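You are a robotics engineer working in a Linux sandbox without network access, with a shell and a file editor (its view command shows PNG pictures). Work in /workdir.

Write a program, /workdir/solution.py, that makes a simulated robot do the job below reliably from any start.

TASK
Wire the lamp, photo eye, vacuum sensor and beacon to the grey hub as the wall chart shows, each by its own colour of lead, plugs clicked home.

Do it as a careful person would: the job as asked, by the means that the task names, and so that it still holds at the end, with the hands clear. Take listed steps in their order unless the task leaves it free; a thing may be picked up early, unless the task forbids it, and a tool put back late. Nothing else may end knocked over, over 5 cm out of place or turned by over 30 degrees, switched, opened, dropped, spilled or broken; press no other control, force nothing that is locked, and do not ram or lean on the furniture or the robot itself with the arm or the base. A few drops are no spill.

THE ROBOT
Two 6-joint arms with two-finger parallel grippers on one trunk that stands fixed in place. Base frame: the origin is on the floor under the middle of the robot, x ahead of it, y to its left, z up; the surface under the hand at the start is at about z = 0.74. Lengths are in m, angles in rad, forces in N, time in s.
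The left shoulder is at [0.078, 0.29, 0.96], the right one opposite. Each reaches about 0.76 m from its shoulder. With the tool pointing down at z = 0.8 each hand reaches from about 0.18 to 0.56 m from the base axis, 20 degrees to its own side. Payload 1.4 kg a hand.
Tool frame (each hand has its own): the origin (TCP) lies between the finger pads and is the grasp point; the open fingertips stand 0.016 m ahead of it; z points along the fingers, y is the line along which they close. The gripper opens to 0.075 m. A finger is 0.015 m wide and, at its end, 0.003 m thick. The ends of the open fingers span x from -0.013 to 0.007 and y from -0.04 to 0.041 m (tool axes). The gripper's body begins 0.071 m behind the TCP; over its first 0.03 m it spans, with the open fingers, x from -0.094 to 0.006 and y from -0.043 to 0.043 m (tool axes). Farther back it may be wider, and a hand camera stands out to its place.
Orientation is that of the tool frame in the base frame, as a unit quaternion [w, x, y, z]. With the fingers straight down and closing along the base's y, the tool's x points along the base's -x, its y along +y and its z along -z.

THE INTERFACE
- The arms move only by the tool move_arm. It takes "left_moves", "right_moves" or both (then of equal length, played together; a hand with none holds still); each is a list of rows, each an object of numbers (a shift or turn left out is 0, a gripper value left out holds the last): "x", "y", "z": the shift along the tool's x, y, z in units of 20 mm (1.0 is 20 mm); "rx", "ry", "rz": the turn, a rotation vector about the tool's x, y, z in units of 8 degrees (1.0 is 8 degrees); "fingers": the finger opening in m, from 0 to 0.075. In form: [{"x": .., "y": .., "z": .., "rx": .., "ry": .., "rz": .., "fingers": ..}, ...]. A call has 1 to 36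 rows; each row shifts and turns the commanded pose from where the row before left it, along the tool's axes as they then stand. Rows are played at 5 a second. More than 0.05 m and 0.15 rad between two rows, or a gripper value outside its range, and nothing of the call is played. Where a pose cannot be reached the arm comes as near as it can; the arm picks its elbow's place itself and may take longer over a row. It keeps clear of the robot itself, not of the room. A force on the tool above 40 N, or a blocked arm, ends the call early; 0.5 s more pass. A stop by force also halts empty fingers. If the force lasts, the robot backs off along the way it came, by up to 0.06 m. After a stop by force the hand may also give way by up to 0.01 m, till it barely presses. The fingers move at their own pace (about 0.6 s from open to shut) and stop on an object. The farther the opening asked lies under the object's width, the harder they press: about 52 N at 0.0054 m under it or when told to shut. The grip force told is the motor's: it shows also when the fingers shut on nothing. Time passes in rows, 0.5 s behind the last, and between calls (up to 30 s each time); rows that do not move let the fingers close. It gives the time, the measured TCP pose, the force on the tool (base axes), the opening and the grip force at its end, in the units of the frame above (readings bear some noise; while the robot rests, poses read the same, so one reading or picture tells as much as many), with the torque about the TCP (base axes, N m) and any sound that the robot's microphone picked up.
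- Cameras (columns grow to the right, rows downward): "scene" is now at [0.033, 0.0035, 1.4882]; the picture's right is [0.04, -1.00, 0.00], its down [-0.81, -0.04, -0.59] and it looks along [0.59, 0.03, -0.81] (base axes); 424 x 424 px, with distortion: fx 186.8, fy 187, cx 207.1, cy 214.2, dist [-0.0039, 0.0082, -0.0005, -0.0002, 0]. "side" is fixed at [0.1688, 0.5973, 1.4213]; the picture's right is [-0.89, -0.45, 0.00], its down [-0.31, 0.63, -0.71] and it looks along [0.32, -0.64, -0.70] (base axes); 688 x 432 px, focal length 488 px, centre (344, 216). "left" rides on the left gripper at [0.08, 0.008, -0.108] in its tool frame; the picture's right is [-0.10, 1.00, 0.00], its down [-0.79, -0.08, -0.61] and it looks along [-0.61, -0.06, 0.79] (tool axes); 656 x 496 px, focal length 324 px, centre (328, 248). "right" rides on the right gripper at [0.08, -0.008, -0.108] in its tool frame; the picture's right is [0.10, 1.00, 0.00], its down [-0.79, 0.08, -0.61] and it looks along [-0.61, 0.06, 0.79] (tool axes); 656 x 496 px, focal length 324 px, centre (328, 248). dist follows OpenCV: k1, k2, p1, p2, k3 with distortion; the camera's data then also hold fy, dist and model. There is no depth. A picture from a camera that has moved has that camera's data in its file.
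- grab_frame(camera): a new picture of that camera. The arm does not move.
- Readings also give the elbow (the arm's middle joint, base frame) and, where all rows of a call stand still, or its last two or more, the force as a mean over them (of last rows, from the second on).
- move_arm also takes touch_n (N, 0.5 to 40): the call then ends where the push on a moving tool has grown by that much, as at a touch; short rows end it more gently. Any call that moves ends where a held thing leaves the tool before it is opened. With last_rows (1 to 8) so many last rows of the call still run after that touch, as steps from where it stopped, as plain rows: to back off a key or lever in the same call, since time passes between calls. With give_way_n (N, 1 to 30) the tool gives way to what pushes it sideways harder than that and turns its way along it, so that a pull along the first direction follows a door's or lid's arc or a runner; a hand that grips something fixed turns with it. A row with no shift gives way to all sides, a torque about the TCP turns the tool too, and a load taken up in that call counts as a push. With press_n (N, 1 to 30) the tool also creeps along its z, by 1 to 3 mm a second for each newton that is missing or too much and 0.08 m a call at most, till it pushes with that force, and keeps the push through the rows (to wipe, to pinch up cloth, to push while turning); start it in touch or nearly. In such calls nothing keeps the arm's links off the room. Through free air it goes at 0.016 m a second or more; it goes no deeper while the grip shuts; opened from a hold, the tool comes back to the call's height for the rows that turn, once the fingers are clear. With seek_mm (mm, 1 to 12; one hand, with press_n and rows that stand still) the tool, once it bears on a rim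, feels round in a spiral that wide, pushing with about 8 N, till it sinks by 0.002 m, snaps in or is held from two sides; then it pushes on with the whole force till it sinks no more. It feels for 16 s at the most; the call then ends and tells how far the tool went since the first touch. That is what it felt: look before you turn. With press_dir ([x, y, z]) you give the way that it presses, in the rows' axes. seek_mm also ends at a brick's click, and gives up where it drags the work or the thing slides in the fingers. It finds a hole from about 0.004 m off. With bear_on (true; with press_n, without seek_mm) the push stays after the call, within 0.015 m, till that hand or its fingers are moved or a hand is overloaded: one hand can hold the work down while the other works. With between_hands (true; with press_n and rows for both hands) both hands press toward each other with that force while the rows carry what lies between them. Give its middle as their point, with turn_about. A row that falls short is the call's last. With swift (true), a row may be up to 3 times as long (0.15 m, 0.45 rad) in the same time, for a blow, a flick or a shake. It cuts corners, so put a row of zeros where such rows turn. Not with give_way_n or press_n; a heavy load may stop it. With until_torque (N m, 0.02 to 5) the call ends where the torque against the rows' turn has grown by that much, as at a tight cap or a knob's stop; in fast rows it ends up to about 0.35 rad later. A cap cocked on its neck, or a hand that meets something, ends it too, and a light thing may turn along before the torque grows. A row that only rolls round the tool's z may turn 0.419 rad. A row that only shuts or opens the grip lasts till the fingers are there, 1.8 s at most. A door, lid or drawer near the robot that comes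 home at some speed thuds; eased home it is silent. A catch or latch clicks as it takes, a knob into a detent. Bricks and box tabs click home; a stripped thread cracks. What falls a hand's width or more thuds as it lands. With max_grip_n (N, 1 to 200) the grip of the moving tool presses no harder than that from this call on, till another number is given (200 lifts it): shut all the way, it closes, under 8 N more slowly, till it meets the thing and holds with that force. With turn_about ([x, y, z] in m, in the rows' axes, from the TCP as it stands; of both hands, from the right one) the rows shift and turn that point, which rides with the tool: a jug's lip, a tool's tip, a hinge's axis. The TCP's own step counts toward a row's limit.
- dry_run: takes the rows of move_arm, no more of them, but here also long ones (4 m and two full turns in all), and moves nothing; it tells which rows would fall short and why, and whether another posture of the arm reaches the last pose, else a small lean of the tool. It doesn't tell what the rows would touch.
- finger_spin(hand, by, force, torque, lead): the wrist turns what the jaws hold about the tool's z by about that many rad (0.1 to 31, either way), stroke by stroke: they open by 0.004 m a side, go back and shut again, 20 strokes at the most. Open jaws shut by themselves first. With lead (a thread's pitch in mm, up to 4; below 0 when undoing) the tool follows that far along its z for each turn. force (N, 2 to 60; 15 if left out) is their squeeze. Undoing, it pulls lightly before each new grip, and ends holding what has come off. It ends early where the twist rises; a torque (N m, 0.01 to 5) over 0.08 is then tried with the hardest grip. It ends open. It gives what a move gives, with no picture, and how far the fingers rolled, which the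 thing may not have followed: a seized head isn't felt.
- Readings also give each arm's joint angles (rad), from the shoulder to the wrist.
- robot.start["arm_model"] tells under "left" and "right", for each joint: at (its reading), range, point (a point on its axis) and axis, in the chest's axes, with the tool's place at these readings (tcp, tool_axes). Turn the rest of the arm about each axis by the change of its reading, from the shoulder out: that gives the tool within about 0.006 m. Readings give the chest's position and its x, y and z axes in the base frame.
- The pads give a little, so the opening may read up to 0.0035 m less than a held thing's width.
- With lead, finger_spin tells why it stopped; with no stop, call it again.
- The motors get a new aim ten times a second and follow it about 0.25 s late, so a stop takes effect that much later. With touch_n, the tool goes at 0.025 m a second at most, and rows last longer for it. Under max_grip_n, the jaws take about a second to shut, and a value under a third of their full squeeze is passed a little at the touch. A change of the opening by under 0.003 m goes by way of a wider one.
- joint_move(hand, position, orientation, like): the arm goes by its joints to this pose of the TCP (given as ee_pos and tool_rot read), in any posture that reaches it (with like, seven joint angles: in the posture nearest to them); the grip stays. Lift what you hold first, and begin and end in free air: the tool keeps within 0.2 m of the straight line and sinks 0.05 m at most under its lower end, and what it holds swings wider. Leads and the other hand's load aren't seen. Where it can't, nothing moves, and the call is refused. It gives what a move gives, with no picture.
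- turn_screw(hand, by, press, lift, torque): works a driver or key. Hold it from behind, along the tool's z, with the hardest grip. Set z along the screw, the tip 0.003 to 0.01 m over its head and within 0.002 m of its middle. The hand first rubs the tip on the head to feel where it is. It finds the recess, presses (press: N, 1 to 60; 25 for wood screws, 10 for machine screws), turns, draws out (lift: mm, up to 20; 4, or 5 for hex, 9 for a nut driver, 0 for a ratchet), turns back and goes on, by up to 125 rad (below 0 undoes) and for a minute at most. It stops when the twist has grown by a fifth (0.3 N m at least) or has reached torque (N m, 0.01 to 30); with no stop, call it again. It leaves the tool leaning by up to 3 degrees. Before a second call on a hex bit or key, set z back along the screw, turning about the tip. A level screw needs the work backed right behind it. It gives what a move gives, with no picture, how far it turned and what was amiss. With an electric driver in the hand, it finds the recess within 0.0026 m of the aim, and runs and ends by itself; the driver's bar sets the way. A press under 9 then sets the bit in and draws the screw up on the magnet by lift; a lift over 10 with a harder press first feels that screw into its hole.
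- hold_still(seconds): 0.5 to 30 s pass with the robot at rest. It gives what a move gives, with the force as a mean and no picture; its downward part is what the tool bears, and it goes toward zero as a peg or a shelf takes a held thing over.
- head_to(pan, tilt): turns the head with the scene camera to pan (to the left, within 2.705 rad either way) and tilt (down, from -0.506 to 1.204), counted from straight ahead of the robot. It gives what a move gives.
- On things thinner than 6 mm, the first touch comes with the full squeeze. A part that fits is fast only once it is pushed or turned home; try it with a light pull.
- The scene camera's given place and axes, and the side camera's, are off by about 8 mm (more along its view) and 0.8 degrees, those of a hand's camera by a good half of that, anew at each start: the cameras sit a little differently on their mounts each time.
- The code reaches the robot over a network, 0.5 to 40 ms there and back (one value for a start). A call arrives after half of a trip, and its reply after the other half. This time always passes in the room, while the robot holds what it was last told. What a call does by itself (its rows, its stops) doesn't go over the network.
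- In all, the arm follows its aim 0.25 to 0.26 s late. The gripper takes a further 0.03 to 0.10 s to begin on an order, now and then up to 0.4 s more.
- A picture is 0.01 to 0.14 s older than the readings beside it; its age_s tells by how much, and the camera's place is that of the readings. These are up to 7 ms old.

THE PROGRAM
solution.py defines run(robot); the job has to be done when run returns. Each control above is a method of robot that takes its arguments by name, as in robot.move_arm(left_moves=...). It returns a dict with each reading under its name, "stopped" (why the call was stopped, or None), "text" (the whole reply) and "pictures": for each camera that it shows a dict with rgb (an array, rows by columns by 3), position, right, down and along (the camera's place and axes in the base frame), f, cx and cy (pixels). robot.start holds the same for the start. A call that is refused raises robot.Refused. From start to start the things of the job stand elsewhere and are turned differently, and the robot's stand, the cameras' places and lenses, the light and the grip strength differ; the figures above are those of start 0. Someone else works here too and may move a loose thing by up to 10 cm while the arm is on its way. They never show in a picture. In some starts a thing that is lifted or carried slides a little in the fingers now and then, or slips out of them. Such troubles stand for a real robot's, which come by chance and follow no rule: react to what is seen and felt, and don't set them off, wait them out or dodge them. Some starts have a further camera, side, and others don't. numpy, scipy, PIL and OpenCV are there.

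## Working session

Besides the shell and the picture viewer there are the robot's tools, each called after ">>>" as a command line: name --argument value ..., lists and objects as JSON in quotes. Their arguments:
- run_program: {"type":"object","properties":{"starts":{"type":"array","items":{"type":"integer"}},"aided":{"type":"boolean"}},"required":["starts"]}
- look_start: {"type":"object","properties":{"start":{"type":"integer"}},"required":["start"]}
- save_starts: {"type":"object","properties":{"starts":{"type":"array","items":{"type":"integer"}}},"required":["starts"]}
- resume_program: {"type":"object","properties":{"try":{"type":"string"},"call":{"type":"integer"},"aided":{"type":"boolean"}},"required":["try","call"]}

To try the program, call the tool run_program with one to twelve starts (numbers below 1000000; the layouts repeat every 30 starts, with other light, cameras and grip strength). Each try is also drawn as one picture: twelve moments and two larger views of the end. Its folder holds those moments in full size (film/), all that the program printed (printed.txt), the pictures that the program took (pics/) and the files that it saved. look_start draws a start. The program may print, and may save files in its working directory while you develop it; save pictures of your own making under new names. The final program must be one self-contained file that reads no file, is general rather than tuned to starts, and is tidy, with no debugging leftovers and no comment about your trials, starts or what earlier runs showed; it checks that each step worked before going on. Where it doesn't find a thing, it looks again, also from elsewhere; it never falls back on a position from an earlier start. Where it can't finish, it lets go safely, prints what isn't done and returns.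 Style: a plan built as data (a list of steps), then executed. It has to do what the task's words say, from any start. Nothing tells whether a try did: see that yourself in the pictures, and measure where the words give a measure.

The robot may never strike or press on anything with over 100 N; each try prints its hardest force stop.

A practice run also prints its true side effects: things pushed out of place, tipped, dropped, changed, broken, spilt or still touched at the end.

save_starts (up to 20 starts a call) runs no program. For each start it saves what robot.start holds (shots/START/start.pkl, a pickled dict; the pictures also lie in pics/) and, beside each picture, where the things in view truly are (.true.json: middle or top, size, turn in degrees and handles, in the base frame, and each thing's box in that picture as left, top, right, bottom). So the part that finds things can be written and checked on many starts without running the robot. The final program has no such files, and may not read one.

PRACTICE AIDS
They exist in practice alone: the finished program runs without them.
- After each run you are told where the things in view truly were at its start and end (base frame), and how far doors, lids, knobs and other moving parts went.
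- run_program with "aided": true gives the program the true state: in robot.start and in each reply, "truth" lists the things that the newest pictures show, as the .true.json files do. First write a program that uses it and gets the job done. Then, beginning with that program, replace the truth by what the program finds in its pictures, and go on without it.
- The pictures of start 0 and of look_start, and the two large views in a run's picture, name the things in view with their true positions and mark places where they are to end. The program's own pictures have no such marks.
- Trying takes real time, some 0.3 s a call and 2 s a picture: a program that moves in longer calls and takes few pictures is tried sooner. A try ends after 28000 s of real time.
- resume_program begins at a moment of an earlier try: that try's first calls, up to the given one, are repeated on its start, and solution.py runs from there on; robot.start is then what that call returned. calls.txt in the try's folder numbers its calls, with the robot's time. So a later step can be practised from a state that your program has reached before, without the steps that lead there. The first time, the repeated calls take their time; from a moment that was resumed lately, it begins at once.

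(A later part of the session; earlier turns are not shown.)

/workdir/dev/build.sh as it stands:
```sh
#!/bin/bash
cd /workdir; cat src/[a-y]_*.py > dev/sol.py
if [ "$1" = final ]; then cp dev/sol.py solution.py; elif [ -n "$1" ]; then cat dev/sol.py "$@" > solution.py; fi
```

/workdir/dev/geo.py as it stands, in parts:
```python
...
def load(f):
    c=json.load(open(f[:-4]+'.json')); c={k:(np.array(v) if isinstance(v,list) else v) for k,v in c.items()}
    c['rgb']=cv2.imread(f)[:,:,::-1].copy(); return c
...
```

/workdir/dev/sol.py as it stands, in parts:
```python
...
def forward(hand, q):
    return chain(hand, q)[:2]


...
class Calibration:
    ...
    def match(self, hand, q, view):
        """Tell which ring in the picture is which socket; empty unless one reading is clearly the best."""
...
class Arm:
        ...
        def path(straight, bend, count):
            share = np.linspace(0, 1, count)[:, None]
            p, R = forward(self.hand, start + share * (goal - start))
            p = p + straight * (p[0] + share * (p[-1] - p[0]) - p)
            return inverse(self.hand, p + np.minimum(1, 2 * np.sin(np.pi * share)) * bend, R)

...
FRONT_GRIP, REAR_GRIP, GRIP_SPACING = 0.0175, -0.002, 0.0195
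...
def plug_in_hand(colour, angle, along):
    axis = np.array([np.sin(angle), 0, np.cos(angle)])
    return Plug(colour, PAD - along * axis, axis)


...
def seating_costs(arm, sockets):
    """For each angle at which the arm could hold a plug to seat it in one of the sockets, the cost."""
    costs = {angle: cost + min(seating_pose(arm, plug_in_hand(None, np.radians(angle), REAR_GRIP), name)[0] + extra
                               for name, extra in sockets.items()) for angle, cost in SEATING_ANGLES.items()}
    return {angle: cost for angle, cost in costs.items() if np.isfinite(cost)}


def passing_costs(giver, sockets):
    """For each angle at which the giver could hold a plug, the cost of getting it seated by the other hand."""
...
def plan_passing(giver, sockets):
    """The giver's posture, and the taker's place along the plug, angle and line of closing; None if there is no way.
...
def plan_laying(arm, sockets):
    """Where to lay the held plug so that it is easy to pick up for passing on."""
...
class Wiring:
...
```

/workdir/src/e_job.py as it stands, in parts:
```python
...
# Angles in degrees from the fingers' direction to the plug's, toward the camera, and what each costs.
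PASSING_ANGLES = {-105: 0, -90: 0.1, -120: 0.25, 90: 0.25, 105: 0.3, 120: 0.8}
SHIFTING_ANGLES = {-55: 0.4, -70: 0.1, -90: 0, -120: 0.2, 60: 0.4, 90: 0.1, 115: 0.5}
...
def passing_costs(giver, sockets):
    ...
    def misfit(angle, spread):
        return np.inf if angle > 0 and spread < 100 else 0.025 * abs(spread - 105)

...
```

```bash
        """Pinch the lead near a loose plug that cannot be picked up as it lies, and draw it into the open."""
        bench = self.bench
        end = self.last_known.get(colour, bench.hub) * [1, 1, 0] + TABLE * UP
        view = self.look_down_on(np.array([np.clip(end[0], bench.hub[0] + 0.04, 0.58), end[1], TABLE]))
        bench.note(view)
        places, directions = find_cable(view, colour)
        options = []
        for k, arm in itertools.product(np.flatnonzero(bench.in_the_open(view, places)), self.arms):
            piece = Plug(colour, places[k], directions[k])
            grasp = table_grasp(arm, piece, 0, {-90: 0, 90: 0, -70: 0.5, 70: 0.5, -110: 0.5, 110: 0.5})
            grasp.cost += 20 * norm(piece.centre - end) + self.doubt(grasp)
            options.append(grasp)
        grasp = min(options, key=lambda option: option.cost, default=None)
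        if not grasp or not np.isfinite(grasp.cost):
            self.tried.clear()
            raise Setback(f"the {colour} lead offers no hold")
        self.tried.append(grasp)
        arm, (p, R) = grasp.arm, grasp.pose()
        goals = np.transpose(grid(bench.hub[0] + np.arange(0.08, 0.2, 0.02), np.arange(-0.3, 0.31, 0.03), [TABLE]))
        costs = arm.effort(arm.joints_for(p + goals - end, R)) + 4 * abs(goals[:, 1]) + 10 * abs(norm(goals - end) - 0.08)
        costs += 100 * np.maximum(0.01 - arm.room(arm.joints_for(p + goals - end, R), PICK_OPENING).min(-1), 0)
        costs += 6 * abs(goals[:, 0] - min(bench.hub[0] + 0.14, 0.5)) + [crowding(bench, goal, colour) for goal in goals]
        way = goals[costs.argmin()] - end
        self.hover(grasp)
        self.descend(grasp)
        arm.grip(0)
        for share in np.linspace(0, 1, 5):
            arm.slide(p + share * way + 0.06 * UP, R)
            if arm.lag > 0.016:
                break
        arm.slide(arm.pose[0] * [1, 1, 0] + (p[2] + 0.006) * UP, R)
        self.last_known[colour] = end + share * way
        self.let_go(arm)

    def put_down(self, arm, sockets):
        if grasp := plan_laying(arm, sockets):
            p, R = grasp.pose()
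            arm.other.park()
            arm.travel(arm.joints_for(lifted(p, R), R), rest=0)
            ends = p + (arm.held.centre + np.outer([-0.02, PIN_END], arm.held.axis)) @ R.T
            arm.slide(p + max(TABLE + 0.003 - ends[:, 2].min(), 0) * UP, R, rest=1)
        self.let_go(arm)

    def let_go(self, arm):
        if arm.held:
            self.last_known[arm.held.colour] = arm.pose[0]
        arm.held = None
        if arm.width < RELEASE_OPENING - 0.004:
            arm.grip(RELEASE_OPENING)
        p, R = arm.pose
        arm.slide(p - 0.025 * R[:, 2], R)
        arm.slide(lifted(p + 0.03 * UP, R), R, 0.02)

    # ---- passing it to the other hand

    def pass_over(self, giver, posture, along, angle, closing):
        taker, planned = giver.other, giver.held

        def taking_pose(plug):
            R = grasp_axes(plug.axis, unit(closing - plug.axis * (plug.axis @ closing)), angle)
            return plug.centre + along * plug.axis - R @ PAD, R

        taker.park()
        giver.travel(posture)
        giver.check_held(giver.look(learn=True))
        if norm(giver.held.centre - planned.centre) > 0.004 or giver.held.axis @ planned.axis < 0.985:
            raise Setback("the plug has slid in the fingers")
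        p, R = taking_pose(giver.held.moved(*giver.pose))
        above, behind, close, _ = taking_way(p, R)
        taker.travel(taker.joints_for(above, R), TAKE_OPENING, rest=0)
        try:
            taker.slide(behind, R, 0.02)
            taker.slide(close, R, rest=1)
            plug = track_plug(taker.look(), giver.held.moved(*giver.pose), 0.012, 0, [0.002] * 3, [0.012] * 3)
            if plug is None or giver.width < GRIP_RANGE[0]:
                raise Setback(f"the {taker.hand} camera does not make out the offered plug")
            p, R = taking_pose(plug)
            taker.settle(p - 0.012 * R[:, 2], R, 0.003)
            taker.settle(p, R, 0.0012)
            if not taker.take(plug):
                taker.grip(TAKE_OPENING)
                raise Setback(f"the {taker.hand} fingers did not close on the plug alone")
        except Setback:
            taker.slide(behind, R)
            taker.slide(above, R, 0.02)
            raise
        giver.held = None
        giver.grip(RELEASE_OPENING)
        p, R = giver.pose
        giver.slide(p - 0.045 * R[:, 2], R, 0.015)
        giver.park()

    # ---- seating it

    def seat(self, arm, name, R):
        bench = self.bench

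        def over(place, height):
            axes = Rotation.align_vectors([-UP], [R @ arm.held.axis])[0].as_matrix() @ R
            return place + (PIN_END + height) * UP - axes @ arm.held.centre, axes

        def look():
            view = arm.look(learn=True)
            arm.check_held(view)
            if (R @ arm.held.axis)[2] > -0.98:
                raise Setback("the plug has turned in the fingers")
            return find_ring(view, bench.sockets[name], 0.008)

        arm.other.park()
        arm.travel(arm.joints_for(*over(bench.sockets[name], 0.05)), rest=0)
        sight = unit(R @ (arm.held.centre - nominal_mount(arm.hand)[0]))
        aside = unit(R[:, 0] * [1, 1, 0]) * (-0.02 if sight[2] < -0.93 else 0)
        for offset in (aside, 0.018 * R[:, 1], -0.018 * R[:, 1]):
            arm.slide(*over(bench.sockets[name] + offset, 0.018), rest=1)
            if (ring := look()) is not None:
                break
        else:
            ring = bench.sockets[name]
        for reach in (0, 0.008, 0.011):
            arm.settle(*over(ring, 0.008), 0.002)
            if (closer := look()) is not None:
                ring = closer
            arm.settle(*over(ring, 0.004), 0.0007)
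            bench.heard.discard("snap")
            arm.shift(-0.013 * UP, 0.004)
            if reach:
                p, axes = arm.aim
                spiral = [p + reach * share * heading(share * 9 * np.pi) for share in np.linspace(0.25, 1, 34)]
                arm.play([(place, axes) for place in spiral + [p]])
            if self.push_home(arm, ring):
                bench.plugged[name] = colour = arm.held.colour
                self.tried.clear()
                arm.held = None
                self.last_known.pop(colour, None)
                return self.let_go(arm)
            arm.slide(*over(ring, 0.008))
            if arm.lag > 0.009:
                arm.shift(0.025 * UP, 0.006)
        raise Setback(f"the plug does not click home in {name}")

    def push_home(self, arm, ring):
        """Push the plug in harder and harder, and tell whether it clicked."""
        collar = arm.held.centre + SEATED * arm.held.axis
        for push in PUSHES:
            arm.exert(-push * UP, collar)
            p, R = arm.pose
            if "snap" in self.bench.heard or (push > PUSHES[0] and (p + R @ collar - ring)[2] > 0.0035):
                break
        arm.exert(0 * UP, collar)
        return "snap" in self.bench.heard

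    # ---- one lead after the other

    def advance(self, colour, sockets):
        """Do the next thing that brings a plug of this colour nearer to one of the sockets."""
        arm = self.holder
        if arm is None:
            return self.inspect() if "pop" in self.bench.heard else self.pick(colour, sockets)
        if arm.width < 0.001:
            return self.let_go(arm)
        if arm.width > GRIP_RANGE[0] and arm.setbacks < 3:
            if held_along(arm.held) < 0.008 and arm.held.axis[2] > 0.5:
                options = {name: seating_pose(arm, arm.held, name) for name in sockets}
                name = min(options, key=lambda n: options[n][0] + sockets[n])
                if np.isfinite(options[name][0]):
                    return self.seat(arm, name, options[name][1])
            if passing := plan_passing(arm, sockets):
                return self.pass_over(arm, *passing)
        return self.put_down(arm, sockets) if arm.setbacks < 6 else self.let_go(arm)

    def recover(self):
        """Bring hands that a setback has left among the things up into the clear."""
        for arm in self.arms:
            arm.setbacks += 1
            p, R = arm.pose
            with suppress(Setback):
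                if arm.held and p[2] < OVER_LEADS - 0.01:
                    arm.slide(p + (OVER_LEADS - p[2]) * UP, R)
                elif p[2] < TRAVEL_FLOOR + 0.025:
                    self.let_go(arm)

    def connect(self, colour, port, device):
        for _ in range(MOST_STEPS):
            sockets = {name: extra for name, extra in ((port, 0), (device, 0.8)) if name not in self.bench.plugged}
            if not sockets:
                return
            try:
                self.advance(colour, sockets)
                for arm in self.arms:
                    arm.setbacks = 0
            except Setback as setback:
                print(f"{colour} lead: {setback}; trying again")
                self.recover()
        if arm := self.holder:
            try:
                self.put_down(arm, {port: 0})
            except Setback:
                self.let_go(arm)

    def plan_wiring(self):
        """The steps that are still to do, the nearest lead first."""
        def distance(colour):
            return min((plug.centre[0] for plug in self.bench.lying if plug.colour == colour), default=1)

        colours = sorted(dict(self.missing()), key=distance)
        return [("connect", colour, *self.chart[colour]) for colour in colours] + [("inspect",)] * bool(colours)

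    def stand_clear(self):
        for arm in self.arms + self.arms[:1]:
            with suppress(Setback):
                arm.park()

    def execute(self, plan):
        for name, *arguments in plan:
            getattr(self, name)(*arguments)


def run(robot):
    job = Wiring(robot)
    try:
        job.execute([("find_row",), ("calibrate", "right"), ("calibrate", "left"), ("read_chart",)])
        for _ in range(3):
            job.execute(job.plan_wiring())
    except Setback as setback:
        print(f"not finished: {setback}")
    job.stand_clear()
    for colour, name in job.missing():
        print(f"not done: the {colour} lead is not plugged into {name}")
EOF
python3 - <<'EOF'
def sub(path,a,b,n=1):
    s=open(path).read(); assert a in s,(path,a); open(path,'w').write(s.replace(a,b,n))
import os; os.chdir('/workdir')
sub('src/a_core.py','import itertools\n','import itertools\nfrom contextlib import suppress\n')
sub('src/a_core.py','OPEN = 0.075\n','OPEN = 0.075\nFINGERS_DOWN = np.diag([-1.0, 1.0, -1.0])\n')
sub('src/a_core.py','def grasp_axes','''def gaps_between(mine, theirs):
    """The gap between each ball of one arm and the other arm."""
    squares = dot(mine, mine)[..., None] + dot(theirs, theirs)[..., None, :] - 2 * mine @ np.swapaxes(theirs, -1, -2)
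    return (np.sqrt(abs(squares)) - BALL_RADII).min(-1) - BALL_RADII


def grasp_axes''')
sub('src/d_arm.py','''        between = np.sqrt(abs(dot(mine, mine)[..., None] + dot(theirs, theirs) - 2 * mine @ theirs.T)) - BALL_RADII
        return np.minimum(self.room(q, width, True), between.min(-1) - BALL_RADII).min(-1)''','''        return np.minimum(self.bench.distance(mine, True) - BALL_RADII, gaps_between(mine, theirs)).min(-1)''')
sub('src/d_arm.py','np.diag([-1.0, 1.0, -1.0])','FINGERS_DOWN',9)
s=open('dev/hook.py').read()
s=s.replace("rake drag tug verify read_chart sweep recover reseat","drag inspect read_chart recover reseat unhook sweep")
a=s.index("def cb_fit"); b=s.index("after(globals(),'fit_mount'")
s=s[:a]+'''def cb_fit(r,view,start,prior,frame,ps,as_):
    if start is not prior or as_[0]<.2:
        G['fit']=r; draw(view,r[0],'fit',r[1]>.45); L('fit share %.2f'%r[1],'moved',mm(r[0].centre-prior.centre),terr(r[0]),'SLID' if start is prior else '')
        pickle.dump(('fit',G['n'],prior.__dict__,r[0].__dict__,r[1]),PK); PK.flush()
after(globals(),'fit_plug',cb_fit)
PK=open('views.pkl','wb')
def cb_look(v,a,learn=False): pickle.dump(('view',G['n'],a.hand,v.place,v.axes,v.tool,a.width,G['truth'],a.calibration.state,dict(a.bench.plugged)),PK); PK.flush()
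after(Arm,'look',cb_look)
'''+s[b:]
s=s.replace("after(Wiring,'check_held',lambda r,s,arm,v:","after(Arm,'check_held',lambda r,arm,v:")
a=s.index("def cb_ly"); b=s.index("_adv=")
s=s[:a]+'''def cb_ly(r,s,v):
    if G.get('col'): L('seen',''.join(p.colour[0] for p in r),*['%s yaw %.0f %s'%(p.centre.round(3),np.degrees(np.arctan2(p.axis[1],p.axis[0])),terr(p)) for p in r if p.colour==G['col']])
after(Bench,'note',cb_ly)
_hov=Wiring.hover
def hov(g): L('grasp',g.arm.hand,'cost %.1f s %.1f open %.0f a %.0f roll %.0f'%(g.cost,g.along*1000,g.opening*1000,np.degrees(g.angle),np.degrees(g.roll)),g.plug.centre.round(3)); _hov(g)
Wiring.hover=staticmethod(hov)
after(Wiring,'read_chart',lambda r,s:L('chart',s.chart))
'''+s[b:]
s=s.replace("L('END',","L('END',G['job'].missing(),")
open('dev/hook.py','w').write(s)
EOF
dev/build.sh dev/hook.py && python3 -m pyflakes dev/sol.py 2>&1 | head; python3 -c "import sys; sys.path.insert(0,'dev'); import sol; print(sys.version)"
```

```text
python3.13: No module named pyflakes
3.13.15 (main, Aug  5 2026, 12:25:43) [GCC 15.3.0]
```

```bash
cd /workdir && cat > dev/t2.py <<'EOF'
import sys,pickle,time; sys.path.insert(0,'/workdir/dev')
from sol import *
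np.set_printoptions(precision=2,suppress=True,linewidth=200)
class Rb: start=pickle.load(open('/workdir/shots/0/start.pkl','rb'))
D=np.degrees
for hx,hy in ((0.21,0.05),(0.33,-0.04),(0.44,0.14)):
    job=Wiring(Rb); c=job.bench.calibration; c.sightings.append(('x',)); c.state[36::3]+=hx-.33; c.state[37::3]+=hy-.04
    print('hub',job.bench.hub)
    for name in ('lamp','eye','X1','X3','vacuum','beacon'):
        print(' ',name,[{k:round(float(v),1) for k,v in seating_costs(a,{name:0}).items()} for a in job.arms])
    for name,g in (('lamp',1),('beacon',0)):
        giver=job.arms[g]; pc=passing_costs(giver,{name:0}); print('  pass',name,{k:round(float(v),1) for k,v in pc.items()})
        for a in (-105,-90,90,105,120):
            if not np.isfinite(pc[a]): continue
            giver.held=plug_in_hand('red',np.radians(a),FRONT_GRIP); t=time.time(); r=plan_passing(giver,{name:0})
            if r:
                p,R=forward(giver.hand,r[0]); u=R@giver.held.axis
                print('    a',a,'at',p,'yaw %.0f dip %.0f gdip %.0f aB %.0f tilt %.0f'%(D(np.arctan2(u[1],u[0])),D(np.arcsin(-u[2])),D(np.arcsin(-R[2,2])),D(r[2]),D(np.arcsin(r[3][2]))),'%.1fs'%(time.time()-t))
            else: print('    a',a,None)
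    giver.held=plug_in_hand('red',np.radians(-90),.003); t=time.time(); g=plan_laying(giver,{'lamp':0}); print('  lay',g.cost,g.plug,'%.1fs'%(time.time()-t))
EOF
python3 dev/t2.py
```

```text
hub [0.21 0.05 0.77]
  lamp [{-15: 0.4, -28: 0.7, -40: 1.0}, {}]
  eye [{-15: 0.3, -28: 0.7, -40: 1.0}, {-15: 0.9, -28: 0.7, -40: 1.0}]
  X1 [{-15: 0.4, -28: 0.6, -40: 1.0}, {-15: 0.4, -28: 0.7, -40: 1.0}]
  X3 [{-15: 0.4, -28: 0.7, -40: 1.0}, {-15: 0.4, -28: 0.7, -40: 1.0}]
  vacuum [{-15: 0.4, -28: 0.7, -40: 1.0}, {-15: 0.3, -28: 0.6, -40: 1.0}]
  beacon [{-28: 1.1, -40: 1.0}, {-15: 0.6, -28: 0.7, -40: 1.0}]
  pass lamp {-105: 0.7, -90: 1.2, -120: 0.6, 90: inf, 105: inf, 120: 1.2}
    a -105 at [ 0.35 -0.18  0.92] yaw -30 dip 20 gdip 44 aB -28 tilt -14 0.4s
    a -90 at [ 0.34 -0.17  0.92] yaw -30 dip 40 gdip 42 aB -15 tilt -23 0.5s
    a 120 at [ 0.32 -0.18  0.92] yaw -120 dip 10 gdip 50 aB -15 tilt 0 0.3s
  pass beacon {-105: 0.9, -90: 1.4, -120: 0.8, 90: inf, 105: inf, 120: 1.4}
    a -105 at [0.35 0.18 0.92] yaw 30 dip 20 gdip 44 aB -28 tilt 14 0.3s
    a -90 at [0.35 0.17 0.92] yaw 15 dip 20 gdip 42 aB -28 tilt 14 0.5s
    a 120 at [0.32 0.18 0.92] yaw 120 dip 10 gdip 50 aB -15 tilt 0 0.3s
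  lay 2.1813750617519263 Plug(colour='red', centre=array([0.29, 0.05, 0.75]), axis=array([ 0.87, -0.5 ,  0.  ])) 2.7s
hub [ 0.33 -0.04  0.77]
  lamp [{0: -0.1, 15: 0.0, -15: 0.3, 30: 0.5, -28: 0.7, -40: 1.0}, {}]
  eye [{0: -0.1, 15: 0.0, -15: 0.3, 30: 0.5, -28: 0.7, -40: 1.0}, {0: 0.6, 15: 0.0, -15: 0.4, 30: 0.5, -28: 0.7, -40: 1.0}]
  X1 [{0: -0.1, 15: 0.0, -15: 0.3, 30: 0.5, -28: 0.7, -40: 1.0}, {0: -0.1, 15: 0.0, -15: 0.4, 30: 0.5, -28: 0.7, -40: 1.0}]
  X3 [{0: -0.0, 15: 0.0, -15: 0.4, 30: 0.5, -28: 0.7, -40: 1.0}, {0: -0.1, 15: 0.0, -15: 0.3, 30: 0.5, -28: 0.7, -40: 1.0}]
  vacuum [{30: 0.5, -40: 1.3}, {0: -0.1, 15: 0.0, -15: 0.3, 30: 0.5, -28: 0.7, -40: 1.0}]
  beacon [{}, {0: -0.0, 15: 0.1, -15: 0.4, 30: 0.6, -28: 0.7, -40: 1.2}]
  pass lamp {-105: -0.1, -90: 0.1, -120: 0.6, 90: 0.3, 105: 0.2, 120: 1.1}
    a -105 at [ 0.46 -0.1   0.92] yaw -60 dip 30 gdip 43 aB 0 tilt 0 0.4s
    a -90 at [ 0.46 -0.18  0.92] yaw -45 dip 40 gdip 42 aB 0 tilt -11 0.6s
    a 90 None
    a 105 at [ 0.44 -0.1   0.92] yaw -105 dip 30 gdip 43 aB 15 tilt -13 0.5s
    a 120 at [ 0.44 -0.1   0.92] yaw -105 dip 20 gdip 40 aB 15 tilt -14 0.4s
  pass beacon {-105: -0.0, -90: 0.2, -120: 0.6, 90: 0.4, 105: 0.3, 120: 1.2}
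    a -105 at [0.46 0.1  0.92] yaw 60 dip 30 gdip 43 aB 0 tilt 0 0.4s
    a -90 at [0.46 0.18 0.92] yaw 45 dip 40 gdip 42 aB 0 tilt 11 0.5s
    a 90 None
    a 105 at [0.44 0.1  0.92] yaw 105 dip 30 gdip 43 aB 15 tilt 13 0.6s
    a 120 at [0.44 0.1  0.92] yaw 105 dip 20 gdip 40 aB 15 tilt 14 0.5s
  lay 1.724620426118599 Plug(colour='red', centre=array([0.41, 0.1 , 0.75]), axis=array([ 0.5 , -0.87,  0.  ])) 2.5s
hub [0.44 0.14 0.77]
  lamp [{0: -0.0, 15: 0.0, -15: 0.4, 30: 0.5, -28: 0.8, -40: 1.1}, {}]
  eye [{0: -0.1, 15: 0.0, -15: 0.4, 30: 0.5, -28: 0.7, -40: 1.1}, {}]
  X1 [{0: -0.1, 15: 0.0, -15: 0.4, 30: 0.5, -28: 0.7, -40: 1.1}, {}]
  X3 [{0: -0.1, 15: -0.0, -15: 0.4, 30: 0.5, -28: 0.7, -40: 1.0}, {30: 0.5, -28: 0.9, -40: 1.1}]
  vacuum [{0: 0.4, 15: 0.0, -15: 0.4, 30: 0.5, -28: 0.7, -40: 1.1}, {0: -0.0, 15: -0.0, -15: 0.4, 30: 0.5, -28: 0.7, -40: 1.0}]
  beacon [{30: 1.2, -40: 1.9}, {0: -0.0, 15: 0.1, -15: 0.5, 30: 0.6, -28: 0.8, -40: 1.4}]
  pass lamp {-105: -0.0, -90: 0.1, -120: 0.6, 90: 0.3, 105: 0.3, 120: 1.1}
    a -105 at [ 0.56 -0.1   0.92] yaw -75 dip 30 gdip 43 aB 0 tilt 0 0.3s
    a -90 at [ 0.52 -0.1   0.92] yaw -45 dip 40 gdip 42 aB 0 tilt -11 0.4s
    a 90 None
    a 105 at [ 0.45 -0.1   0.92] yaw -105 dip 30 gdip 43 aB 15 tilt -13 0.5s
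    a 120 at [ 0.5  -0.1   0.92] yaw -105 dip 10 gdip 50 aB 15 tilt -15 0.3s
  pass beacon {-105: -0.0, -90: 0.2, -120: 0.6, 90: 0.3, 105: 0.3, 120: 1.1}
    a -105 at [0.56 0.1  0.92] yaw 75 dip 30 gdip 43 aB 0 tilt 0 0.4s
    a -90 at [0.52 0.1  0.92] yaw 45 dip 40 gdip 42 aB 0 tilt 11 0.4s
    a 90 None
    a 105 at [0.45 0.1  0.92] yaw 105 dip 30 gdip 43 aB 15 tilt 13 0.5s
    a 120 at [0.5  0.1  0.92] yaw 105 dip 10 gdip 50 aB 15 tilt 15 0.4s
  lay 3.286635336973151 Plug(colour='red', centre=array([0.52, 0.05, 0.75]), axis=array([-0., -1.,  0.])) 1.9s
```

```bash
cd /workdir && cat > dev/ed.py <<'EOF'
def sub(path,a,b,n=1):
    path='/workdir/'+path; s=open(path).read(); assert a in s,(path,a); open(path,'w').write(s.replace(a,b,n))
EOF
python3 - <<'EOF'
import sys; sys.path.insert(0,'/workdir/dev')
from ed import sub
sub('src/e_job.py','90: 0.25, 105: 0.3, 120: 0.8}','98: 0.25, 111: 0.4, 125: 0.9}')
sub('src/e_job.py','spread < 100 else 0.025 * abs(spread - 105)','spread < 110 else 0.025 * abs(spread - 108)')
sub('dev/t2.py','(-105,-90,90,105,120)','(98,111,125)')
EOF
dev/build.sh dev/hook.py; python3 dev/t2.py | grep "  a "
```

```text
    a 125 at [ 0.32 -0.18  0.92] yaw -120 dip 10 gdip 45 aB -15 tilt 0 0.2s
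    a 125 at [0.32 0.18 0.92] yaw 120 dip 10 gdip 45 aB -15 tilt 0 0.2s
    a 98 at [ 0.44 -0.18  0.92] yaw -105 dip 40 gdip 42 aB 15 tilt 0 0.9s
    a 111 at [ 0.44 -0.1   0.92] yaw -105 dip 30 gdip 39 aB 15 tilt -13 0.6s
    a 125 at [ 0.39 -0.18  0.92] yaw -120 dip 10 gdip 45 aB 15 tilt -15 0.4s
    a 98 at [0.44 0.18 0.92] yaw 105 dip 40 gdip 42 aB 15 tilt 0 0.7s
    a 111 at [0.44 0.1  0.92] yaw 105 dip 30 gdip 39 aB 15 tilt 13 0.6s
    a 125 at [0.39 0.18 0.92] yaw 120 dip 10 gdip 45 aB 15 tilt 15 0.3s
    a 98 at [ 0.51 -0.1   0.92] yaw -90 dip 40 gdip 42 aB 15 tilt 0 0.6s
    a 111 at [ 0.5  -0.1   0.93] yaw -105 dip 10 gdip 59 aB 15 tilt -15 0.4s
    a 125 at [ 0.5  -0.1   0.92] yaw -105 dip 10 gdip 45 aB 15 tilt -15 0.2s
    a 98 at [0.51 0.1  0.92] yaw 90 dip 40 gdip 42 aB 15 tilt 0 0.5s
    a 111 at [0.5  0.1  0.93] yaw 105 dip 10 gdip 59 aB 15 tilt 15 0.4s
    a 125 at [0.5  0.1  0.92] yaw 105 dip 10 gdip 45 aB 15 tilt 15 0.2s
```

>>> run_program --starts '[0,1,10,13]' --aided true

```text
start 0: the program ran to its end; ended at 1048 s after 721 calls; force stops 0; side effects: none; picture: runs/013_start0/film.png
truly, at the start (base frame, m): yellow lead middle [0.437, -0.152, 0.742]; yellow plug middle [0.427, -0.017, 0.747], turned -3.0 degrees; yellow plug middle [0.386, -0.027, 0.747], turned -89.0 degrees; red lead middle [0.425, 0.261, 0.742]; red plug middle [0.44, 0.127, 0.747], turned 157.0 degrees; red plug middle [0.399, 0.129, 0.747], turned 15.0 degrees; green lead middle [0.567, 0.21, 0.742]; green plug middle [0.526, 0.081, 0.747], turned 146.0 degrees; green plug middle [0.488, 0.1, 0.747], turned -4.0 degrees; blue lead middle [0.552, -0.124, 0.742]; blue plug middle [0.518, 0.007, 0.747], turned 11.0 degrees; blue plug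 middle [0.479, -0.01, 0.747], turned -145.0 degrees
truly, at the end (base frame, m): yellow lead middle [0.358, 0.062, 0.815]; yellow plug middle [0.325, 0.205, 0.798], turned 131.0 degrees; yellow plug middle [0.325, -0.005, 0.788], turned 160.0 degrees; red lead middle [0.329, 0.185, 0.825]; red plug middle [0.325, 0.32, 0.796], turned -106.0 degrees; red plug middle [0.325, 0.045, 0.789], turned -152.0 degrees; green lead middle [0.329, -0.085, 0.821]; green plug middle [0.325, 0.093, 0.789], turned -20.0 degrees; green plug middle [0.324, -0.287, 0.787], turned -5.0 degrees; blue lead middle [0.268, -0.139, 0.795]; blue plug middle [0.325, -0.17, 0.792], turned -24.0 degrees; blue plug middle [0.325, -0.055, 0.788], turned 161.0 degrees

start 1: the program ran to its end; ended at 4269 s after 2520 calls; force stops 1, the hardest at 40 N; side effects: red lead is still touched; blue lead is still touched; picture: runs/013_start1/film.png
truly, at the start (base frame, m): yellow lead middle [0.299, -0.244, 0.742]; yellow plug middle [0.337, -0.114, 0.747], turned -24.0 degrees; yellow plug middle [0.295, -0.109, 0.747], turned -109.0 degrees; red lead middle [0.343, 0.211, 0.742]; red plug middle [0.333, 0.076, 0.747], turned 134.0 degrees; red plug middle [0.292, 0.086, 0.747], turned 16.0 degrees; green lead middle [0.42, 0.247, 0.742]; green plug middle [0.43, 0.113, 0.747], turned 168.0 degrees; green plug middle [0.389, 0.116, 0.747], turned 17.0 degrees; blue lead middle [0.452, -0.166, 0.742]; blue plug middle [0.427, -0.033, 0.747], turned 7.0 degrees; blue plug middle [0.387, -0.047, 0.747], turned -149.0 degrees
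truly, at the end (base frame, m): yellow lead middle [0.23, 0.035, 0.804]; yellow plug middle [0.225, -0.055, 0.788], turned -39.0 degrees; yellow plug middle [0.225, 0.155, 0.796], turned -100.0 degrees; red lead middle [0.205, 0.139, 0.835]; red plug middle [0.225, -0.005, 0.788], turned -21.0 degrees; red plug middle [0.225, 0.27, 0.796], turned -48.0 degrees; green lead middle [0.228, -0.134, 0.827]; green plug middle [0.225, 0.044, 0.789], turned -14.0 degrees; green plug middle [0.225, -0.337, 0.787], turned -112.0 degrees; blue lead middle [0.194, -0.219, 0.825]; blue plug middle [0.225, -0.22, 0.792], turned -150.0 degrees; blue plug middle [0.225, -0.105, 0.788], turned -156.0 degrees

start 10: the program ran to its end; ended at 1009 s after 697 calls; force stops 0; side effects: none; picture: runs/013_start10/film.png
truly, at the start (base frame, m): yellow lead middle [0.517, -0.151, 0.742]; yellow plug middle [0.524, -0.016, 0.747], turned -163.0 degrees; yellow plug middle [0.483, -0.021, 0.747], turned -59.0 degrees; red lead middle [0.533, 0.307, 0.742]; red plug middle [0.524, 0.173, 0.747], turned 147.0 degrees; red plug middle [0.483, 0.182, 0.747], turned 5.0 degrees; green lead middle [0.68, 0.367, 0.742]; green plug middle [0.635, 0.24, 0.747], turned 144.0 degrees; green plug middle [0.598, 0.26, 0.747], turned -6.0 degrees; blue lead middle [0.59, -0.046, 0.742]; blue plug middle [0.66, 0.07, 0.747], turned -39.0 degrees; blue plug middle [0.621, 0.086, 0.747], turned 168.0 degrees
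truly, at the end (base frame, m): yellow lead middle [0.364, 0.201, 0.855]; yellow plug middle [0.424, 0.305, 0.797], turned -88.0 degrees; yellow plug middle [0.425, 0.095, 0.788], turned -2.0 degrees; red lead middle [0.38, 0.284, 0.826]; red plug middle [0.425, 0.145, 0.788], turned -7.0 degrees; red plug middle [0.425, 0.42, 0.796], turned -29.0 degrees; green lead middle [0.395, 0.01, 0.834]; green plug middle [0.424, 0.195, 0.788], turned 27.0 degrees; green plug middle [0.425, -0.186, 0.787], turned 42.0 degrees; blue lead middle [0.415, -0.023, 0.802]; blue plug middle [0.426, 0.046, 0.789], turned 16.0 degrees; blue plug middle [0.425, -0.07, 0.792], turned -154.0 degrees

start 13: the program ran to its end; ended at 2248 s after 1752 calls; force stops 2, the hardest at 46 N; side effects: none; picture: runs/013_start13/film.png
truly, at the start (base frame, m): yellow lead middle [0.442, -0.29, 0.742]; yellow plug middle [0.44, -0.155, 0.747], turned -7.0 degrees; yellow plug middle [0.399, -0.162, 0.747], turned -93.0 degrees; red lead middle [0.395, 0.098, 0.742]; red plug middle [0.418, -0.035, 0.747], turned 160.0 degrees; red plug middle [0.376, -0.036, 0.747], turned 18.0 degrees; green lead middle [0.471, 0.2, 0.742]; green plug middle [0.526, 0.077, 0.747], turned -173.0 degrees; green plug middle [0.485, 0.066, 0.747], turned 37.0 degrees; blue lead middle [0.541, -0.228, 0.742]; blue plug middle [0.526, -0.094, 0.747], turned 3.0 degrees; blue plug middle [0.485, -0.105, 0.747], turned -154.0 degrees
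truly, at the end (base frame, m): yellow lead middle [0.365, 0.027, 0.805]; yellow plug middle [0.326, 0.155, 0.796], turned -156.0 degrees; yellow plug middle [0.325, -0.058, 0.794], turned 120.0 degrees; red lead middle [0.349, 0.15, 0.793]; red plug middle [0.325, -0.005, 0.788], turned -163.0 degrees; red plug middle [0.325, 0.27, 0.796], turned 154.0 degrees; green lead middle [0.335, -0.142, 0.799]; green plug middle [0.325, -0.338, 0.788], turned 145.0 degrees; green plug middle [0.325, 0.044, 0.789], turned -21.0 degrees; blue lead middle [0.323, -0.216, 0.814]; blue plug middle [0.326, -0.219, 0.793], turned -44.0 degrees; blue plug middle [0.325, -0.106, 0.788], turned 136.0 degrees
```

```bash
cd /workdir && cat > dev/sm.py <<'EOF'
import sys,glob,re
# compact story of each run
AB={'pick':'P','pass_over':'H','seat':'S','put_down':'DOWN','drag':'DRAG','inspect':'I','reseat':'RESEAT','unhook':'UNHOOK','sweep':'SWEEP'}
for d in sorted(sum((glob.glob('/workdir/runs/'+a) for a in sys.argv[1:]),[])):
    out=[];n=0
    for l in open(d+'/log.txt'):
        m=re.match(r'\s*(\d+)\s+(\d+)\s+(\d+)\s+(.*)',l)
        if not m:
            t=l.strip().replace('; trying again','').replace('the ','');t=t.split('lead: ')[-1]
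            out.append('!%s:[%s]'%(n,t[:44])); continue
        n,ts,tr,r=m.groups(); w=r.split()
        if w[0]=='>':
            if w[1]=='connect': out.append('\n  %s %s:'%(n,w[2]))
            elif w[1] in AB: out.append(AB[w[1]]+(w[2][0]+w[3][:3] if w[1]=='seat' else ''))
        elif w[0]=='grasp': out[-1]+=w[1][0]+w[9]+('' if w[5]=='17.5' else '/s'+w[5])
        elif w[0]=='exert' and w[1].startswith('-11'): out[-1]+='.'
        elif w[0]=='TEXT':
            if 'snap' in r: out[-1]+='*'
            if r!="TEXT ['heard: snap']": out.append('<%s %s>'%(n,r[7:-2][:50]))
        elif w[0]=='END': out.append('\n  END %s calls %ss real %ss missing %s'%(n,ts,tr,r[4:r.index('{')]))
    print(d.split('/')[-1],' '.join(out))
EOF
python3 dev/sm.py 013_start0 013_start10 013_start13; grep chart runs/013_start0/log.txt
```

```text
013_start0 
  77 yellow: Pl98 H SrX3.* Pl90/s-6.0 DOWN P !141:[yellow plug is no longer where it was] Pl-105 H Sreye.* 
  188 red: Pr111 !197:[red plug is no longer where it was] Pr111 H SlX2 !236:[left hand is held back] SlX2... !292:[plug does not click home in X2] SlX2... !344:[plug does not click home in X2] DOWN Pr111 H SlX2.* Pr-105/s14.5 H Sllam..* 
  462 blue: Pl98 H SrX4.* Pl98/s14.5 !508:[fingers have come down on something] Pr-70/s-6.0 DOWN Pl-105 H Srvac.* 
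  578 green: Pr125 !594:[fingers did not close on green plug alone] P DRAGl-90/s0.0 <615 stopped in row 4 (left hand): the held thing left > !615:[stopped in row 4 (left hand): held thing lef] Pr111 H SlX1.* Pl-90 H Srbea.* I 
  END 721 calls 1048s real 1543s missing []  !721:[[ 300.   184.9   75.    25.   -25.   -75.  -] !721:[[   7.3    7.7   -0.1   -0.     0.     0.   ]
013_start10 
  71 red: Pl-90 H SrX2..* Pr125 !148:[right hand is held back] P !157:[red plug is no longer where it was] Pr125/s14.5 !166:[right hand is held back] Pl-90/s3.0 DOWN Pr-105 H Sllam.* 
  240 yellow: Pl98 H SrX3... !326:[plug does not click home in X3] SrX3*. Pl-70/s-6.0 DOWN Pr-90 H Sleye.* 
  408 green: Pl-105 H Srbea.* Pl60/s-6.0 !457:[fingers have come down on something] P DRAGl90/s0.0 Pl-70/s-6.0 DOWN Pr-105 H SlX1.* 
  551 blue: Pl98 !558:[fingers have come down on something] Pl98 H SrX4 !596:[plug has turned in fingers] SrX4 !600:[plug has turned in fingers] SrX4.* Pl-70/s3.0 DOWN Pl-90 H Srvac.* I 
  END 697 calls 1009s real 1231s missing []  !697:[[ 300.4  185.2   75.2   25.   -25.   -75.2 -] !697:[[   8.5    8.4    0.2    0.1   -0.1   -0.1  ]
013_start13 
  75 red: Pr98 H !105:[left fingers did not close on plug alone] H SlX2.* Pr98/s14.5 !150:[fingers have come down on something] Pr98 H Sllam.* 
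  200 yellow: Pl111 H SrX3..* Pl98 H !292:[right fingers did not close on plug alone] H !310:[right fingers did not close on plug alone] H !328:[right fingers did not close on plug alone] DOWN Pl98 H Sreye..*. 
  410 green: Pr-105 H SlX1.* Pl-90 !461:[fingers have come down on something] P DRAGr-70/s0.0 Pr90/s-6.0 !506:[fingers did not close on green plug alone] P DRAGl90/s0.0 Pl-90/s14.5 H Srbea <565 heard: pop> !567:[right hand is held back] Srbea !573:[right hand is held back] Srbea..* 
  614 blue: I Pl111 H SrX4.* Pl-105 H Srvac.. !734:[plug has turned in fingers] Srvac.* I 
  762 green: P DRAG !790:[green lead offers no hold] P DRAG !821:[green lead offers no hold] P DRAG !837:[green lead offers no hold] P DRAG !867:[green lead offers no hold] P DRAG !895:[green lead offers no hold] P DRAG !901:[green lead offers no hold] P DRAG !931:[green lead offers no hold] P DRAG !959:[green lead offers no hold] P DRAGr110/s0.0 P DRAG !1013:[green lead offers no hold] P DRAG !1021:[green lead offers no hold] P DRAG !1029:[green lead offers no hold] P DRAG !1037:[green lead offers no hold] P DRAG !1045:[green lead offers no hold] P DRAG !1053:[green lead offers no hold] P DRAG !1061:[green lead offers no hold] P DRAG !1069:[green lead offers no hold] P DRAG !1077:[green lead offers no hold] P DRAG !1086:[green lead offers no hold] P DRAG !1094:[green lead offers no hold] P DRAG !1102:[green lead offers no hold] P DRAG !1110:[green lead offers no hold] P DRAG !1118:[green lead offers no hold] P DRAG !1126:[green lead offers no hold] P DRAG !1134:[green lead offers no hold] P DRAG !1142:[green lead offers no hold] P DRAG !1150:[green lead offers no hold] P DRAG !1158:[green lead offers no hold] P DRAG !1166:[green lead offers no hold] P DRAG !1174:[green lead offers no hold] P DRAG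 !1182:[green lead offers no hold] P DRAG !1190:[green lead offers no hold] P DRAG !1198:[green lead offers no hold] P DRAG !1206:[green lead offers no hold] P DRAG !1214:[green lead offers no hold] P DRAG !1222:[green lead offers no hold] P DRAG !1230:[green lead offers no hold] P DRAG !1238:[green lead offers no hold] P DRAG !1246:[green lead offers no hold] P DRAG !1254:[green lead offers no hold] P DRAG !1262:[green lead offers no hold] P DRAG !1270:[green lead offers no hold] P DRAG !1278:[green lead offers no hold] P DRAG !1286:[green lead offers no hold] P DRAG !1294:[green lead offers no hold] 
  1294 yellow: Pr98 H Sleye.* I 
  1350 green: P DRAGr90/s0.0 <1360 stops so far: 1, the hardest at 40 N', 'stopped in> !1360:[stopped in row 4 (right hand): force on tool] <1361 stops so far: 1, the hardest at 40 N> <1362 stops so far: 1, the hardest at 40 N> P <1363 stops so far: 1, the hardest at 40 N> <1365 stops so far: 1, the hardest at 40 N> <1367 stops so far: 1, the hardest at 40 N> DRAG <1369 stops so far: 1, the hardest at 40 N>r90/s0.0 <1371 stops so far: 1, the hardest at 40 N> <1372 stops so far: 1, the hardest at 40 N> <1373 stops so far: 1, the hardest at 40 N> <1374 stops so far: 1, the hardest at 40 N> !1374:[right hand is held back] <1375 stops so far: 1, the hardest at 40 N> <1376 stops so far: 1, the hardest at 40 N> P <1377 stops so far: 1, the hardest at 40 N> <1379 stops so far: 1, the hardest at 40 N> <1381 stops so far: 1, the hardest at 40 N> DRAG <1383 stops so far: 1, the hardest at 40 N>r90/s0.0 <1385 stops so far: 1, the hardest at 40 N> <1386 stops so far: 1, the hardest at 40 N> <1387 stops so far: 1, the hardest at 40 N> <1388 stops so far: 1, the hardest at 40 N> !1388:[right hand is held back] <1389 stops so far: 1, the hardest at 40 N>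 <1390 stops so far: 1, the hardest at 40 N> P <1391 stops so far: 1, the hardest at 40 N> <1393 stops so far: 1, the hardest at 40 N> <1395 stops so far: 1, the hardest at 40 N> DRAG <1397 stops so far: 1, the hardest at 40 N>r-70/s0.0 <1399 stops so far: 1, the hardest at 40 N> <1400 stops so far: 1, the hardest at 40 N> <1401 stops so far: 1, the hardest at 40 N> <1402 stops so far: 1, the hardest at 40 N> !1402:[right hand is held back] <1403 stops so far: 1, the hardest at 40 N> <1404 stops so far: 1, the hardest at 40 N> P <1405 stops so far: 1, the hardest at 40 N> <1407 stops so far: 1, the hardest at 40 N> <1409 stops so far: 1, the hardest at 40 N> DRAG <1411 stops so far: 1, the hardest at 40 N>r-70/s0.0 <1413 stops so far: 1, the hardest at 40 N> <1414 stops so far: 1, the hardest at 40 N> <1415 stops so far: 1, the hardest at 40 N> <1416 stops so far: 1, the hardest at 40 N> <1417 stops so far: 1, the hardest at 40 N> !1417:[right hand is held back] <1418 stops so far: 1, the hardest at 40 N> <1419 stops so far: 1, the hardest at 40 N> P <1420 stops so far: 1, the hardest at 40 N> <1422 stops so far: 1, the hardest at 40 N> <1424 stops so far: 1, the hardest at 40 N> DRAG <1426 stops so far: 1, the hardest at 40 N> !1427:[green lead offers no hold] P <1428 stops so far: 1, the hardest at 40 N> <1430 stops so far: 1, the hardest at 40 N> <1432 stops so far: 1, the hardest at 40 N> DRAG <1434 stops so far: 1, the hardest at 40 N> !1435:[green lead offers no hold] P <1436 stops so far: 1, the hardest at 40 N> <1438 stops so far: 1, the hardest at 40 N> <1440 stops so far: 1, the hardest at 40 N> DRAG <1442 stops so far: 1, the hardest at 40 N> !1443:[green lead offers no hold] P <1444 stops so far: 1, the hardest at 40 N> <1446 stops so far: 1, the hardest at 40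 N> <1448 stops so far: 1, the hardest at 40 N> DRAG <1450 stops so far: 1, the hardest at 40 N> !1451:[green lead offers no hold] P <1452 stops so far: 1, the hardest at 40 N> <1454 stops so far: 1, the hardest at 40 N> <1456 stops so far: 1, the hardest at 40 N> DRAG <1458 stops so far: 1, the hardest at 40 N> !1459:[green lead offers no hold] P <1460 stops so far: 1, the hardest at 40 N> <1462 stops so far: 1, the hardest at 40 N> <1464 stops so far: 1, the hardest at 40 N> DRAG <1466 stops so far: 1, the hardest at 40 N> !1467:[green lead offers no hold] P <1468 stops so far: 1, the hardest at 40 N> <1470 stops so far: 1, the hardest at 40 N> <1472 stops so far: 1, the hardest at 40 N> DRAG <1474 stops so far: 1, the hardest at 40 N> !1475:[green lead offers no hold] P <1476 stops so far: 1, the hardest at 40 N> <1478 stops so far: 1, the hardest at 40 N> <1480 stops so far: 1, the hardest at 40 N> DRAG <1482 stops so far: 1, the hardest at 40 N> !1483:[green lead offers no hold] P <1484 stops so far: 1, the hardest at 40 N> <1486 stops so far: 1, the hardest at 40 N> <1488 stops so far: 1, the hardest at 40 N> DRAG <1490 stops so far: 1, the hardest at 40 N> !1491:[green lead offers no hold] P <1492 stops so far: 1, the hardest at 40 N> <1494 stops so far: 1, the hardest at 40 N> <1496 stops so far: 1, the hardest at 40 N> DRAG <1498 stops so far: 1, the hardest at 40 N> !1499:[green lead offers no hold] P <1500 stops so far: 1, the hardest at 40 N> <1502 stops so far: 1, the hardest at 40 N> <1504 stops so far: 1, the hardest at 40 N> DRAG <1506 stops so far: 1, the hardest at 40 N> !1507:[green lead offers no hold] P <1508 stops so far: 1, the hardest at 40 N> <1510 stops so far: 1, the hardest at 40 N> <1512 stops so far: 1, the hardest at 40 N> DRAG <1514 stops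 so far: 1, the hardest at 40 N> !1515:[green lead offers no hold] P <1516 stops so far: 1, the hardest at 40 N> <1518 stops so far: 1, the hardest at 40 N> <1520 stops so far: 1, the hardest at 40 N> DRAG <1522 stops so far: 1, the hardest at 40 N> !1523:[green lead offers no hold] P <1524 stops so far: 1, the hardest at 40 N> <1526 stops so far: 1, the hardest at 40 N> <1528 stops so far: 1, the hardest at 40 N> DRAG <1530 stops so far: 1, the hardest at 40 N> !1531:[green lead offers no hold] P <1532 stops so far: 1, the hardest at 40 N> <1534 stops so far: 1, the hardest at 40 N> <1536 stops so far: 1, the hardest at 40 N> DRAG <1538 stops so far: 1, the hardest at 40 N> !1539:[green lead offers no hold] P <1540 stops so far: 1, the hardest at 40 N> <1542 stops so far: 1, the hardest at 40 N> <1544 stops so far: 1, the hardest at 40 N> DRAG <1546 stops so far: 1, the hardest at 40 N> !1547:[green lead offers no hold] P <1548 stops so far: 1, the hardest at 40 N> <1550 stops so far: 1, the hardest at 40 N> <1552 stops so far: 1, the hardest at 40 N> DRAG <1554 stops so far: 1, the hardest at 40 N> !1555:[green lead offers no hold] P <1556 stops so far: 1, the hardest at 40 N> <1558 stops so far: 1, the hardest at 40 N> <1560 stops so far: 1, the hardest at 40 N> DRAG <1562 stops so far: 1, the hardest at 40 N> !1563:[green lead offers no hold] P <1564 stops so far: 1, the hardest at 40 N> <1566 stops so far: 1, the hardest at 40 N> <1568 stops so far: 1, the hardest at 40 N> DRAG <1570 stops so far: 1, the hardest at 40 N> !1571:[green lead offers no hold] P <1572 stops so far: 1, the hardest at 40 N> <1574 stops so far: 1, the hardest at 40 N> <1576 stops so far: 1, the hardest at 40 N> DRAG <1578 stops so far: 1, the hardest at 40 N> !1579:[green lead offers no hold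] P <1580 stops so far: 1, the hardest at 40 N> <1582 stops so far: 1, the hardest at 40 N> <1584 stops so far: 1, the hardest at 40 N> DRAG <1586 stops so far: 1, the hardest at 40 N> !1587:[green lead offers no hold] P <1588 stops so far: 1, the hardest at 40 N> <1590 stops so far: 1, the hardest at 40 N> <1592 stops so far: 1, the hardest at 40 N> DRAG <1594 stops so far: 1, the hardest at 40 N> !1595:[green lead offers no hold] P <1596 stops so far: 1, the hardest at 40 N> <1598 stops so far: 1, the hardest at 40 N> <1600 stops so far: 1, the hardest at 40 N> DRAG <1602 stops so far: 1, the hardest at 40 N> !1603:[green lead offers no hold] P <1604 stops so far: 1, the hardest at 40 N> <1606 stops so far: 1, the hardest at 40 N> <1608 stops so far: 1, the hardest at 40 N> DRAG <1610 stops so far: 1, the hardest at 40 N> !1611:[green lead offers no hold] P <1612 stops so far: 1, the hardest at 40 N> <1614 stops so far: 1, the hardest at 40 N> <1616 stops so far: 1, the hardest at 40 N> DRAG <1618 stops so far: 1, the hardest at 40 N> !1619:[green lead offers no hold] P <1620 stops so far: 1, the hardest at 40 N> <1622 stops so far: 1, the hardest at 40 N> <1624 stops so far: 1, the hardest at 40 N> DRAG <1626 stops so far: 1, the hardest at 40 N> !1627:[green lead offers no hold] P <1628 stops so far: 1, the hardest at 40 N> <1630 stops so far: 1, the hardest at 40 N> <1632 stops so far: 1, the hardest at 40 N> DRAG <1634 stops so far: 1, the hardest at 40 N> !1635:[green lead offers no hold] P <1636 stops so far: 1, the hardest at 40 N> <1638 stops so far: 1, the hardest at 40 N> <1640 stops so far: 1, the hardest at 40 N> DRAG <1642 stops so far: 1, the hardest at 40 N> !1643:[green lead offers no hold] P <1644 stops so far: 1, the hardest at 40 N> <1646 stops so far: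 1, the hardest at 40 N> <1648 stops so far: 1, the hardest at 40 N> DRAG <1650 stops so far: 1, the hardest at 40 N> !1651:[green lead offers no hold] P <1652 stops so far: 1, the hardest at 40 N> <1654 stops so far: 1, the hardest at 40 N> <1656 stops so far: 1, the hardest at 40 N> DRAG <1658 stops so far: 1, the hardest at 40 N> !1659:[green lead offers no hold] P <1660 stops so far: 1, the hardest at 40 N> <1662 stops so far: 1, the hardest at 40 N> <1664 stops so far: 1, the hardest at 40 N> DRAG <1666 stops so far: 1, the hardest at 40 N>r90/s0.0 <1668 stops so far: 1, the hardest at 40 N> <1669 stops so far: 1, the hardest at 40 N> <1670 stops so far: 1, the hardest at 40 N> <1671 stops so far: 2, the hardest at 46 N', 'stopped in> !1671:[stopped in row 2 (right hand): force on tool] <1672 stops so far: 2, the hardest at 46 N> <1673 stops so far: 2, the hardest at 46 N> P <1674 stops so far: 2, the hardest at 46 N> <1676 stops so far: 2, the hardest at 46 N> <1678 stops so far: 2, the hardest at 46 N> DRAG <1680 stops so far: 2, the hardest at 46 N> !1681:[green lead offers no hold] P <1682 stops so far: 2, the hardest at 46 N> <1684 stops so far: 2, the hardest at 46 N> <1686 stops so far: 2, the hardest at 46 N> DRAG <1688 stops so far: 2, the hardest at 46 N> !1689:[green lead offers no hold] P <1690 stops so far: 2, the hardest at 46 N> <1692 stops so far: 2, the hardest at 46 N> <1694 stops so far: 2, the hardest at 46 N> DRAG <1696 stops so far: 2, the hardest at 46 N> !1697:[green lead offers no hold] P <1698 stops so far: 2, the hardest at 46 N> <1700 stops so far: 2, the hardest at 46 N> <1702 stops so far: 2, the hardest at 46 N> DRAG <1704 stops so far: 2, the hardest at 46 N> !1705:[green lead offers no hold] P <1706 stops so far: 2, the hardest at 46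 N> <1708 stops so far: 2, the hardest at 46 N> <1710 stops so far: 2, the hardest at 46 N> DRAG <1712 stops so far: 2, the hardest at 46 N> !1713:[green lead offers no hold] P <1714 stops so far: 2, the hardest at 46 N> <1716 stops so far: 2, the hardest at 46 N> <1718 stops so far: 2, the hardest at 46 N> DRAG <1720 stops so far: 2, the hardest at 46 N> !1721:[green lead offers no hold] P <1722 stops so far: 2, the hardest at 46 N> <1724 stops so far: 2, the hardest at 46 N> <1726 stops so far: 2, the hardest at 46 N> DRAG <1728 stops so far: 2, the hardest at 46 N> !1729:[green lead offers no hold] P <1730 stops so far: 2, the hardest at 46 N> <1732 stops so far: 2, the hardest at 46 N> <1734 stops so far: 2, the hardest at 46 N> DRAG <1736 stops so far: 2, the hardest at 46 N> !1737:[green lead offers no hold] P <1738 stops so far: 2, the hardest at 46 N> <1740 stops so far: 2, the hardest at 46 N> <1742 stops so far: 2, the hardest at 46 N> DRAG <1744 stops so far: 2, the hardest at 46 N> !1745:[green lead offers no hold] I <1746 stops so far: 2, the hardest at 46 N> <1747 stops so far: 2, the hardest at 46 N> <1749 stops so far: 2, the hardest at 46 N> <1750 stops so far: 2, the hardest at 46 N> <1752 stops so far: 2, the hardest at 46 N> !1752:[not done: green lead is not plugged into bea] 
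  END 1752 calls 2248s real 2873s missing [('green', 'beacon')]  !1752:[[ 301.5  185.9   75.4   25.1  -25.1  -75.3 -] !1752:[[   8.     7.9   -0.    -0.     0.     0.1  ]
  63   106   101  > read_chart
  77   134   123  chart {'green': ('X1', 'beacon'), 'blue': ('X4', 'vacuum'), 'red': ('X2', 'lamp'), 'yellow': ('X3', 'eye')}
```

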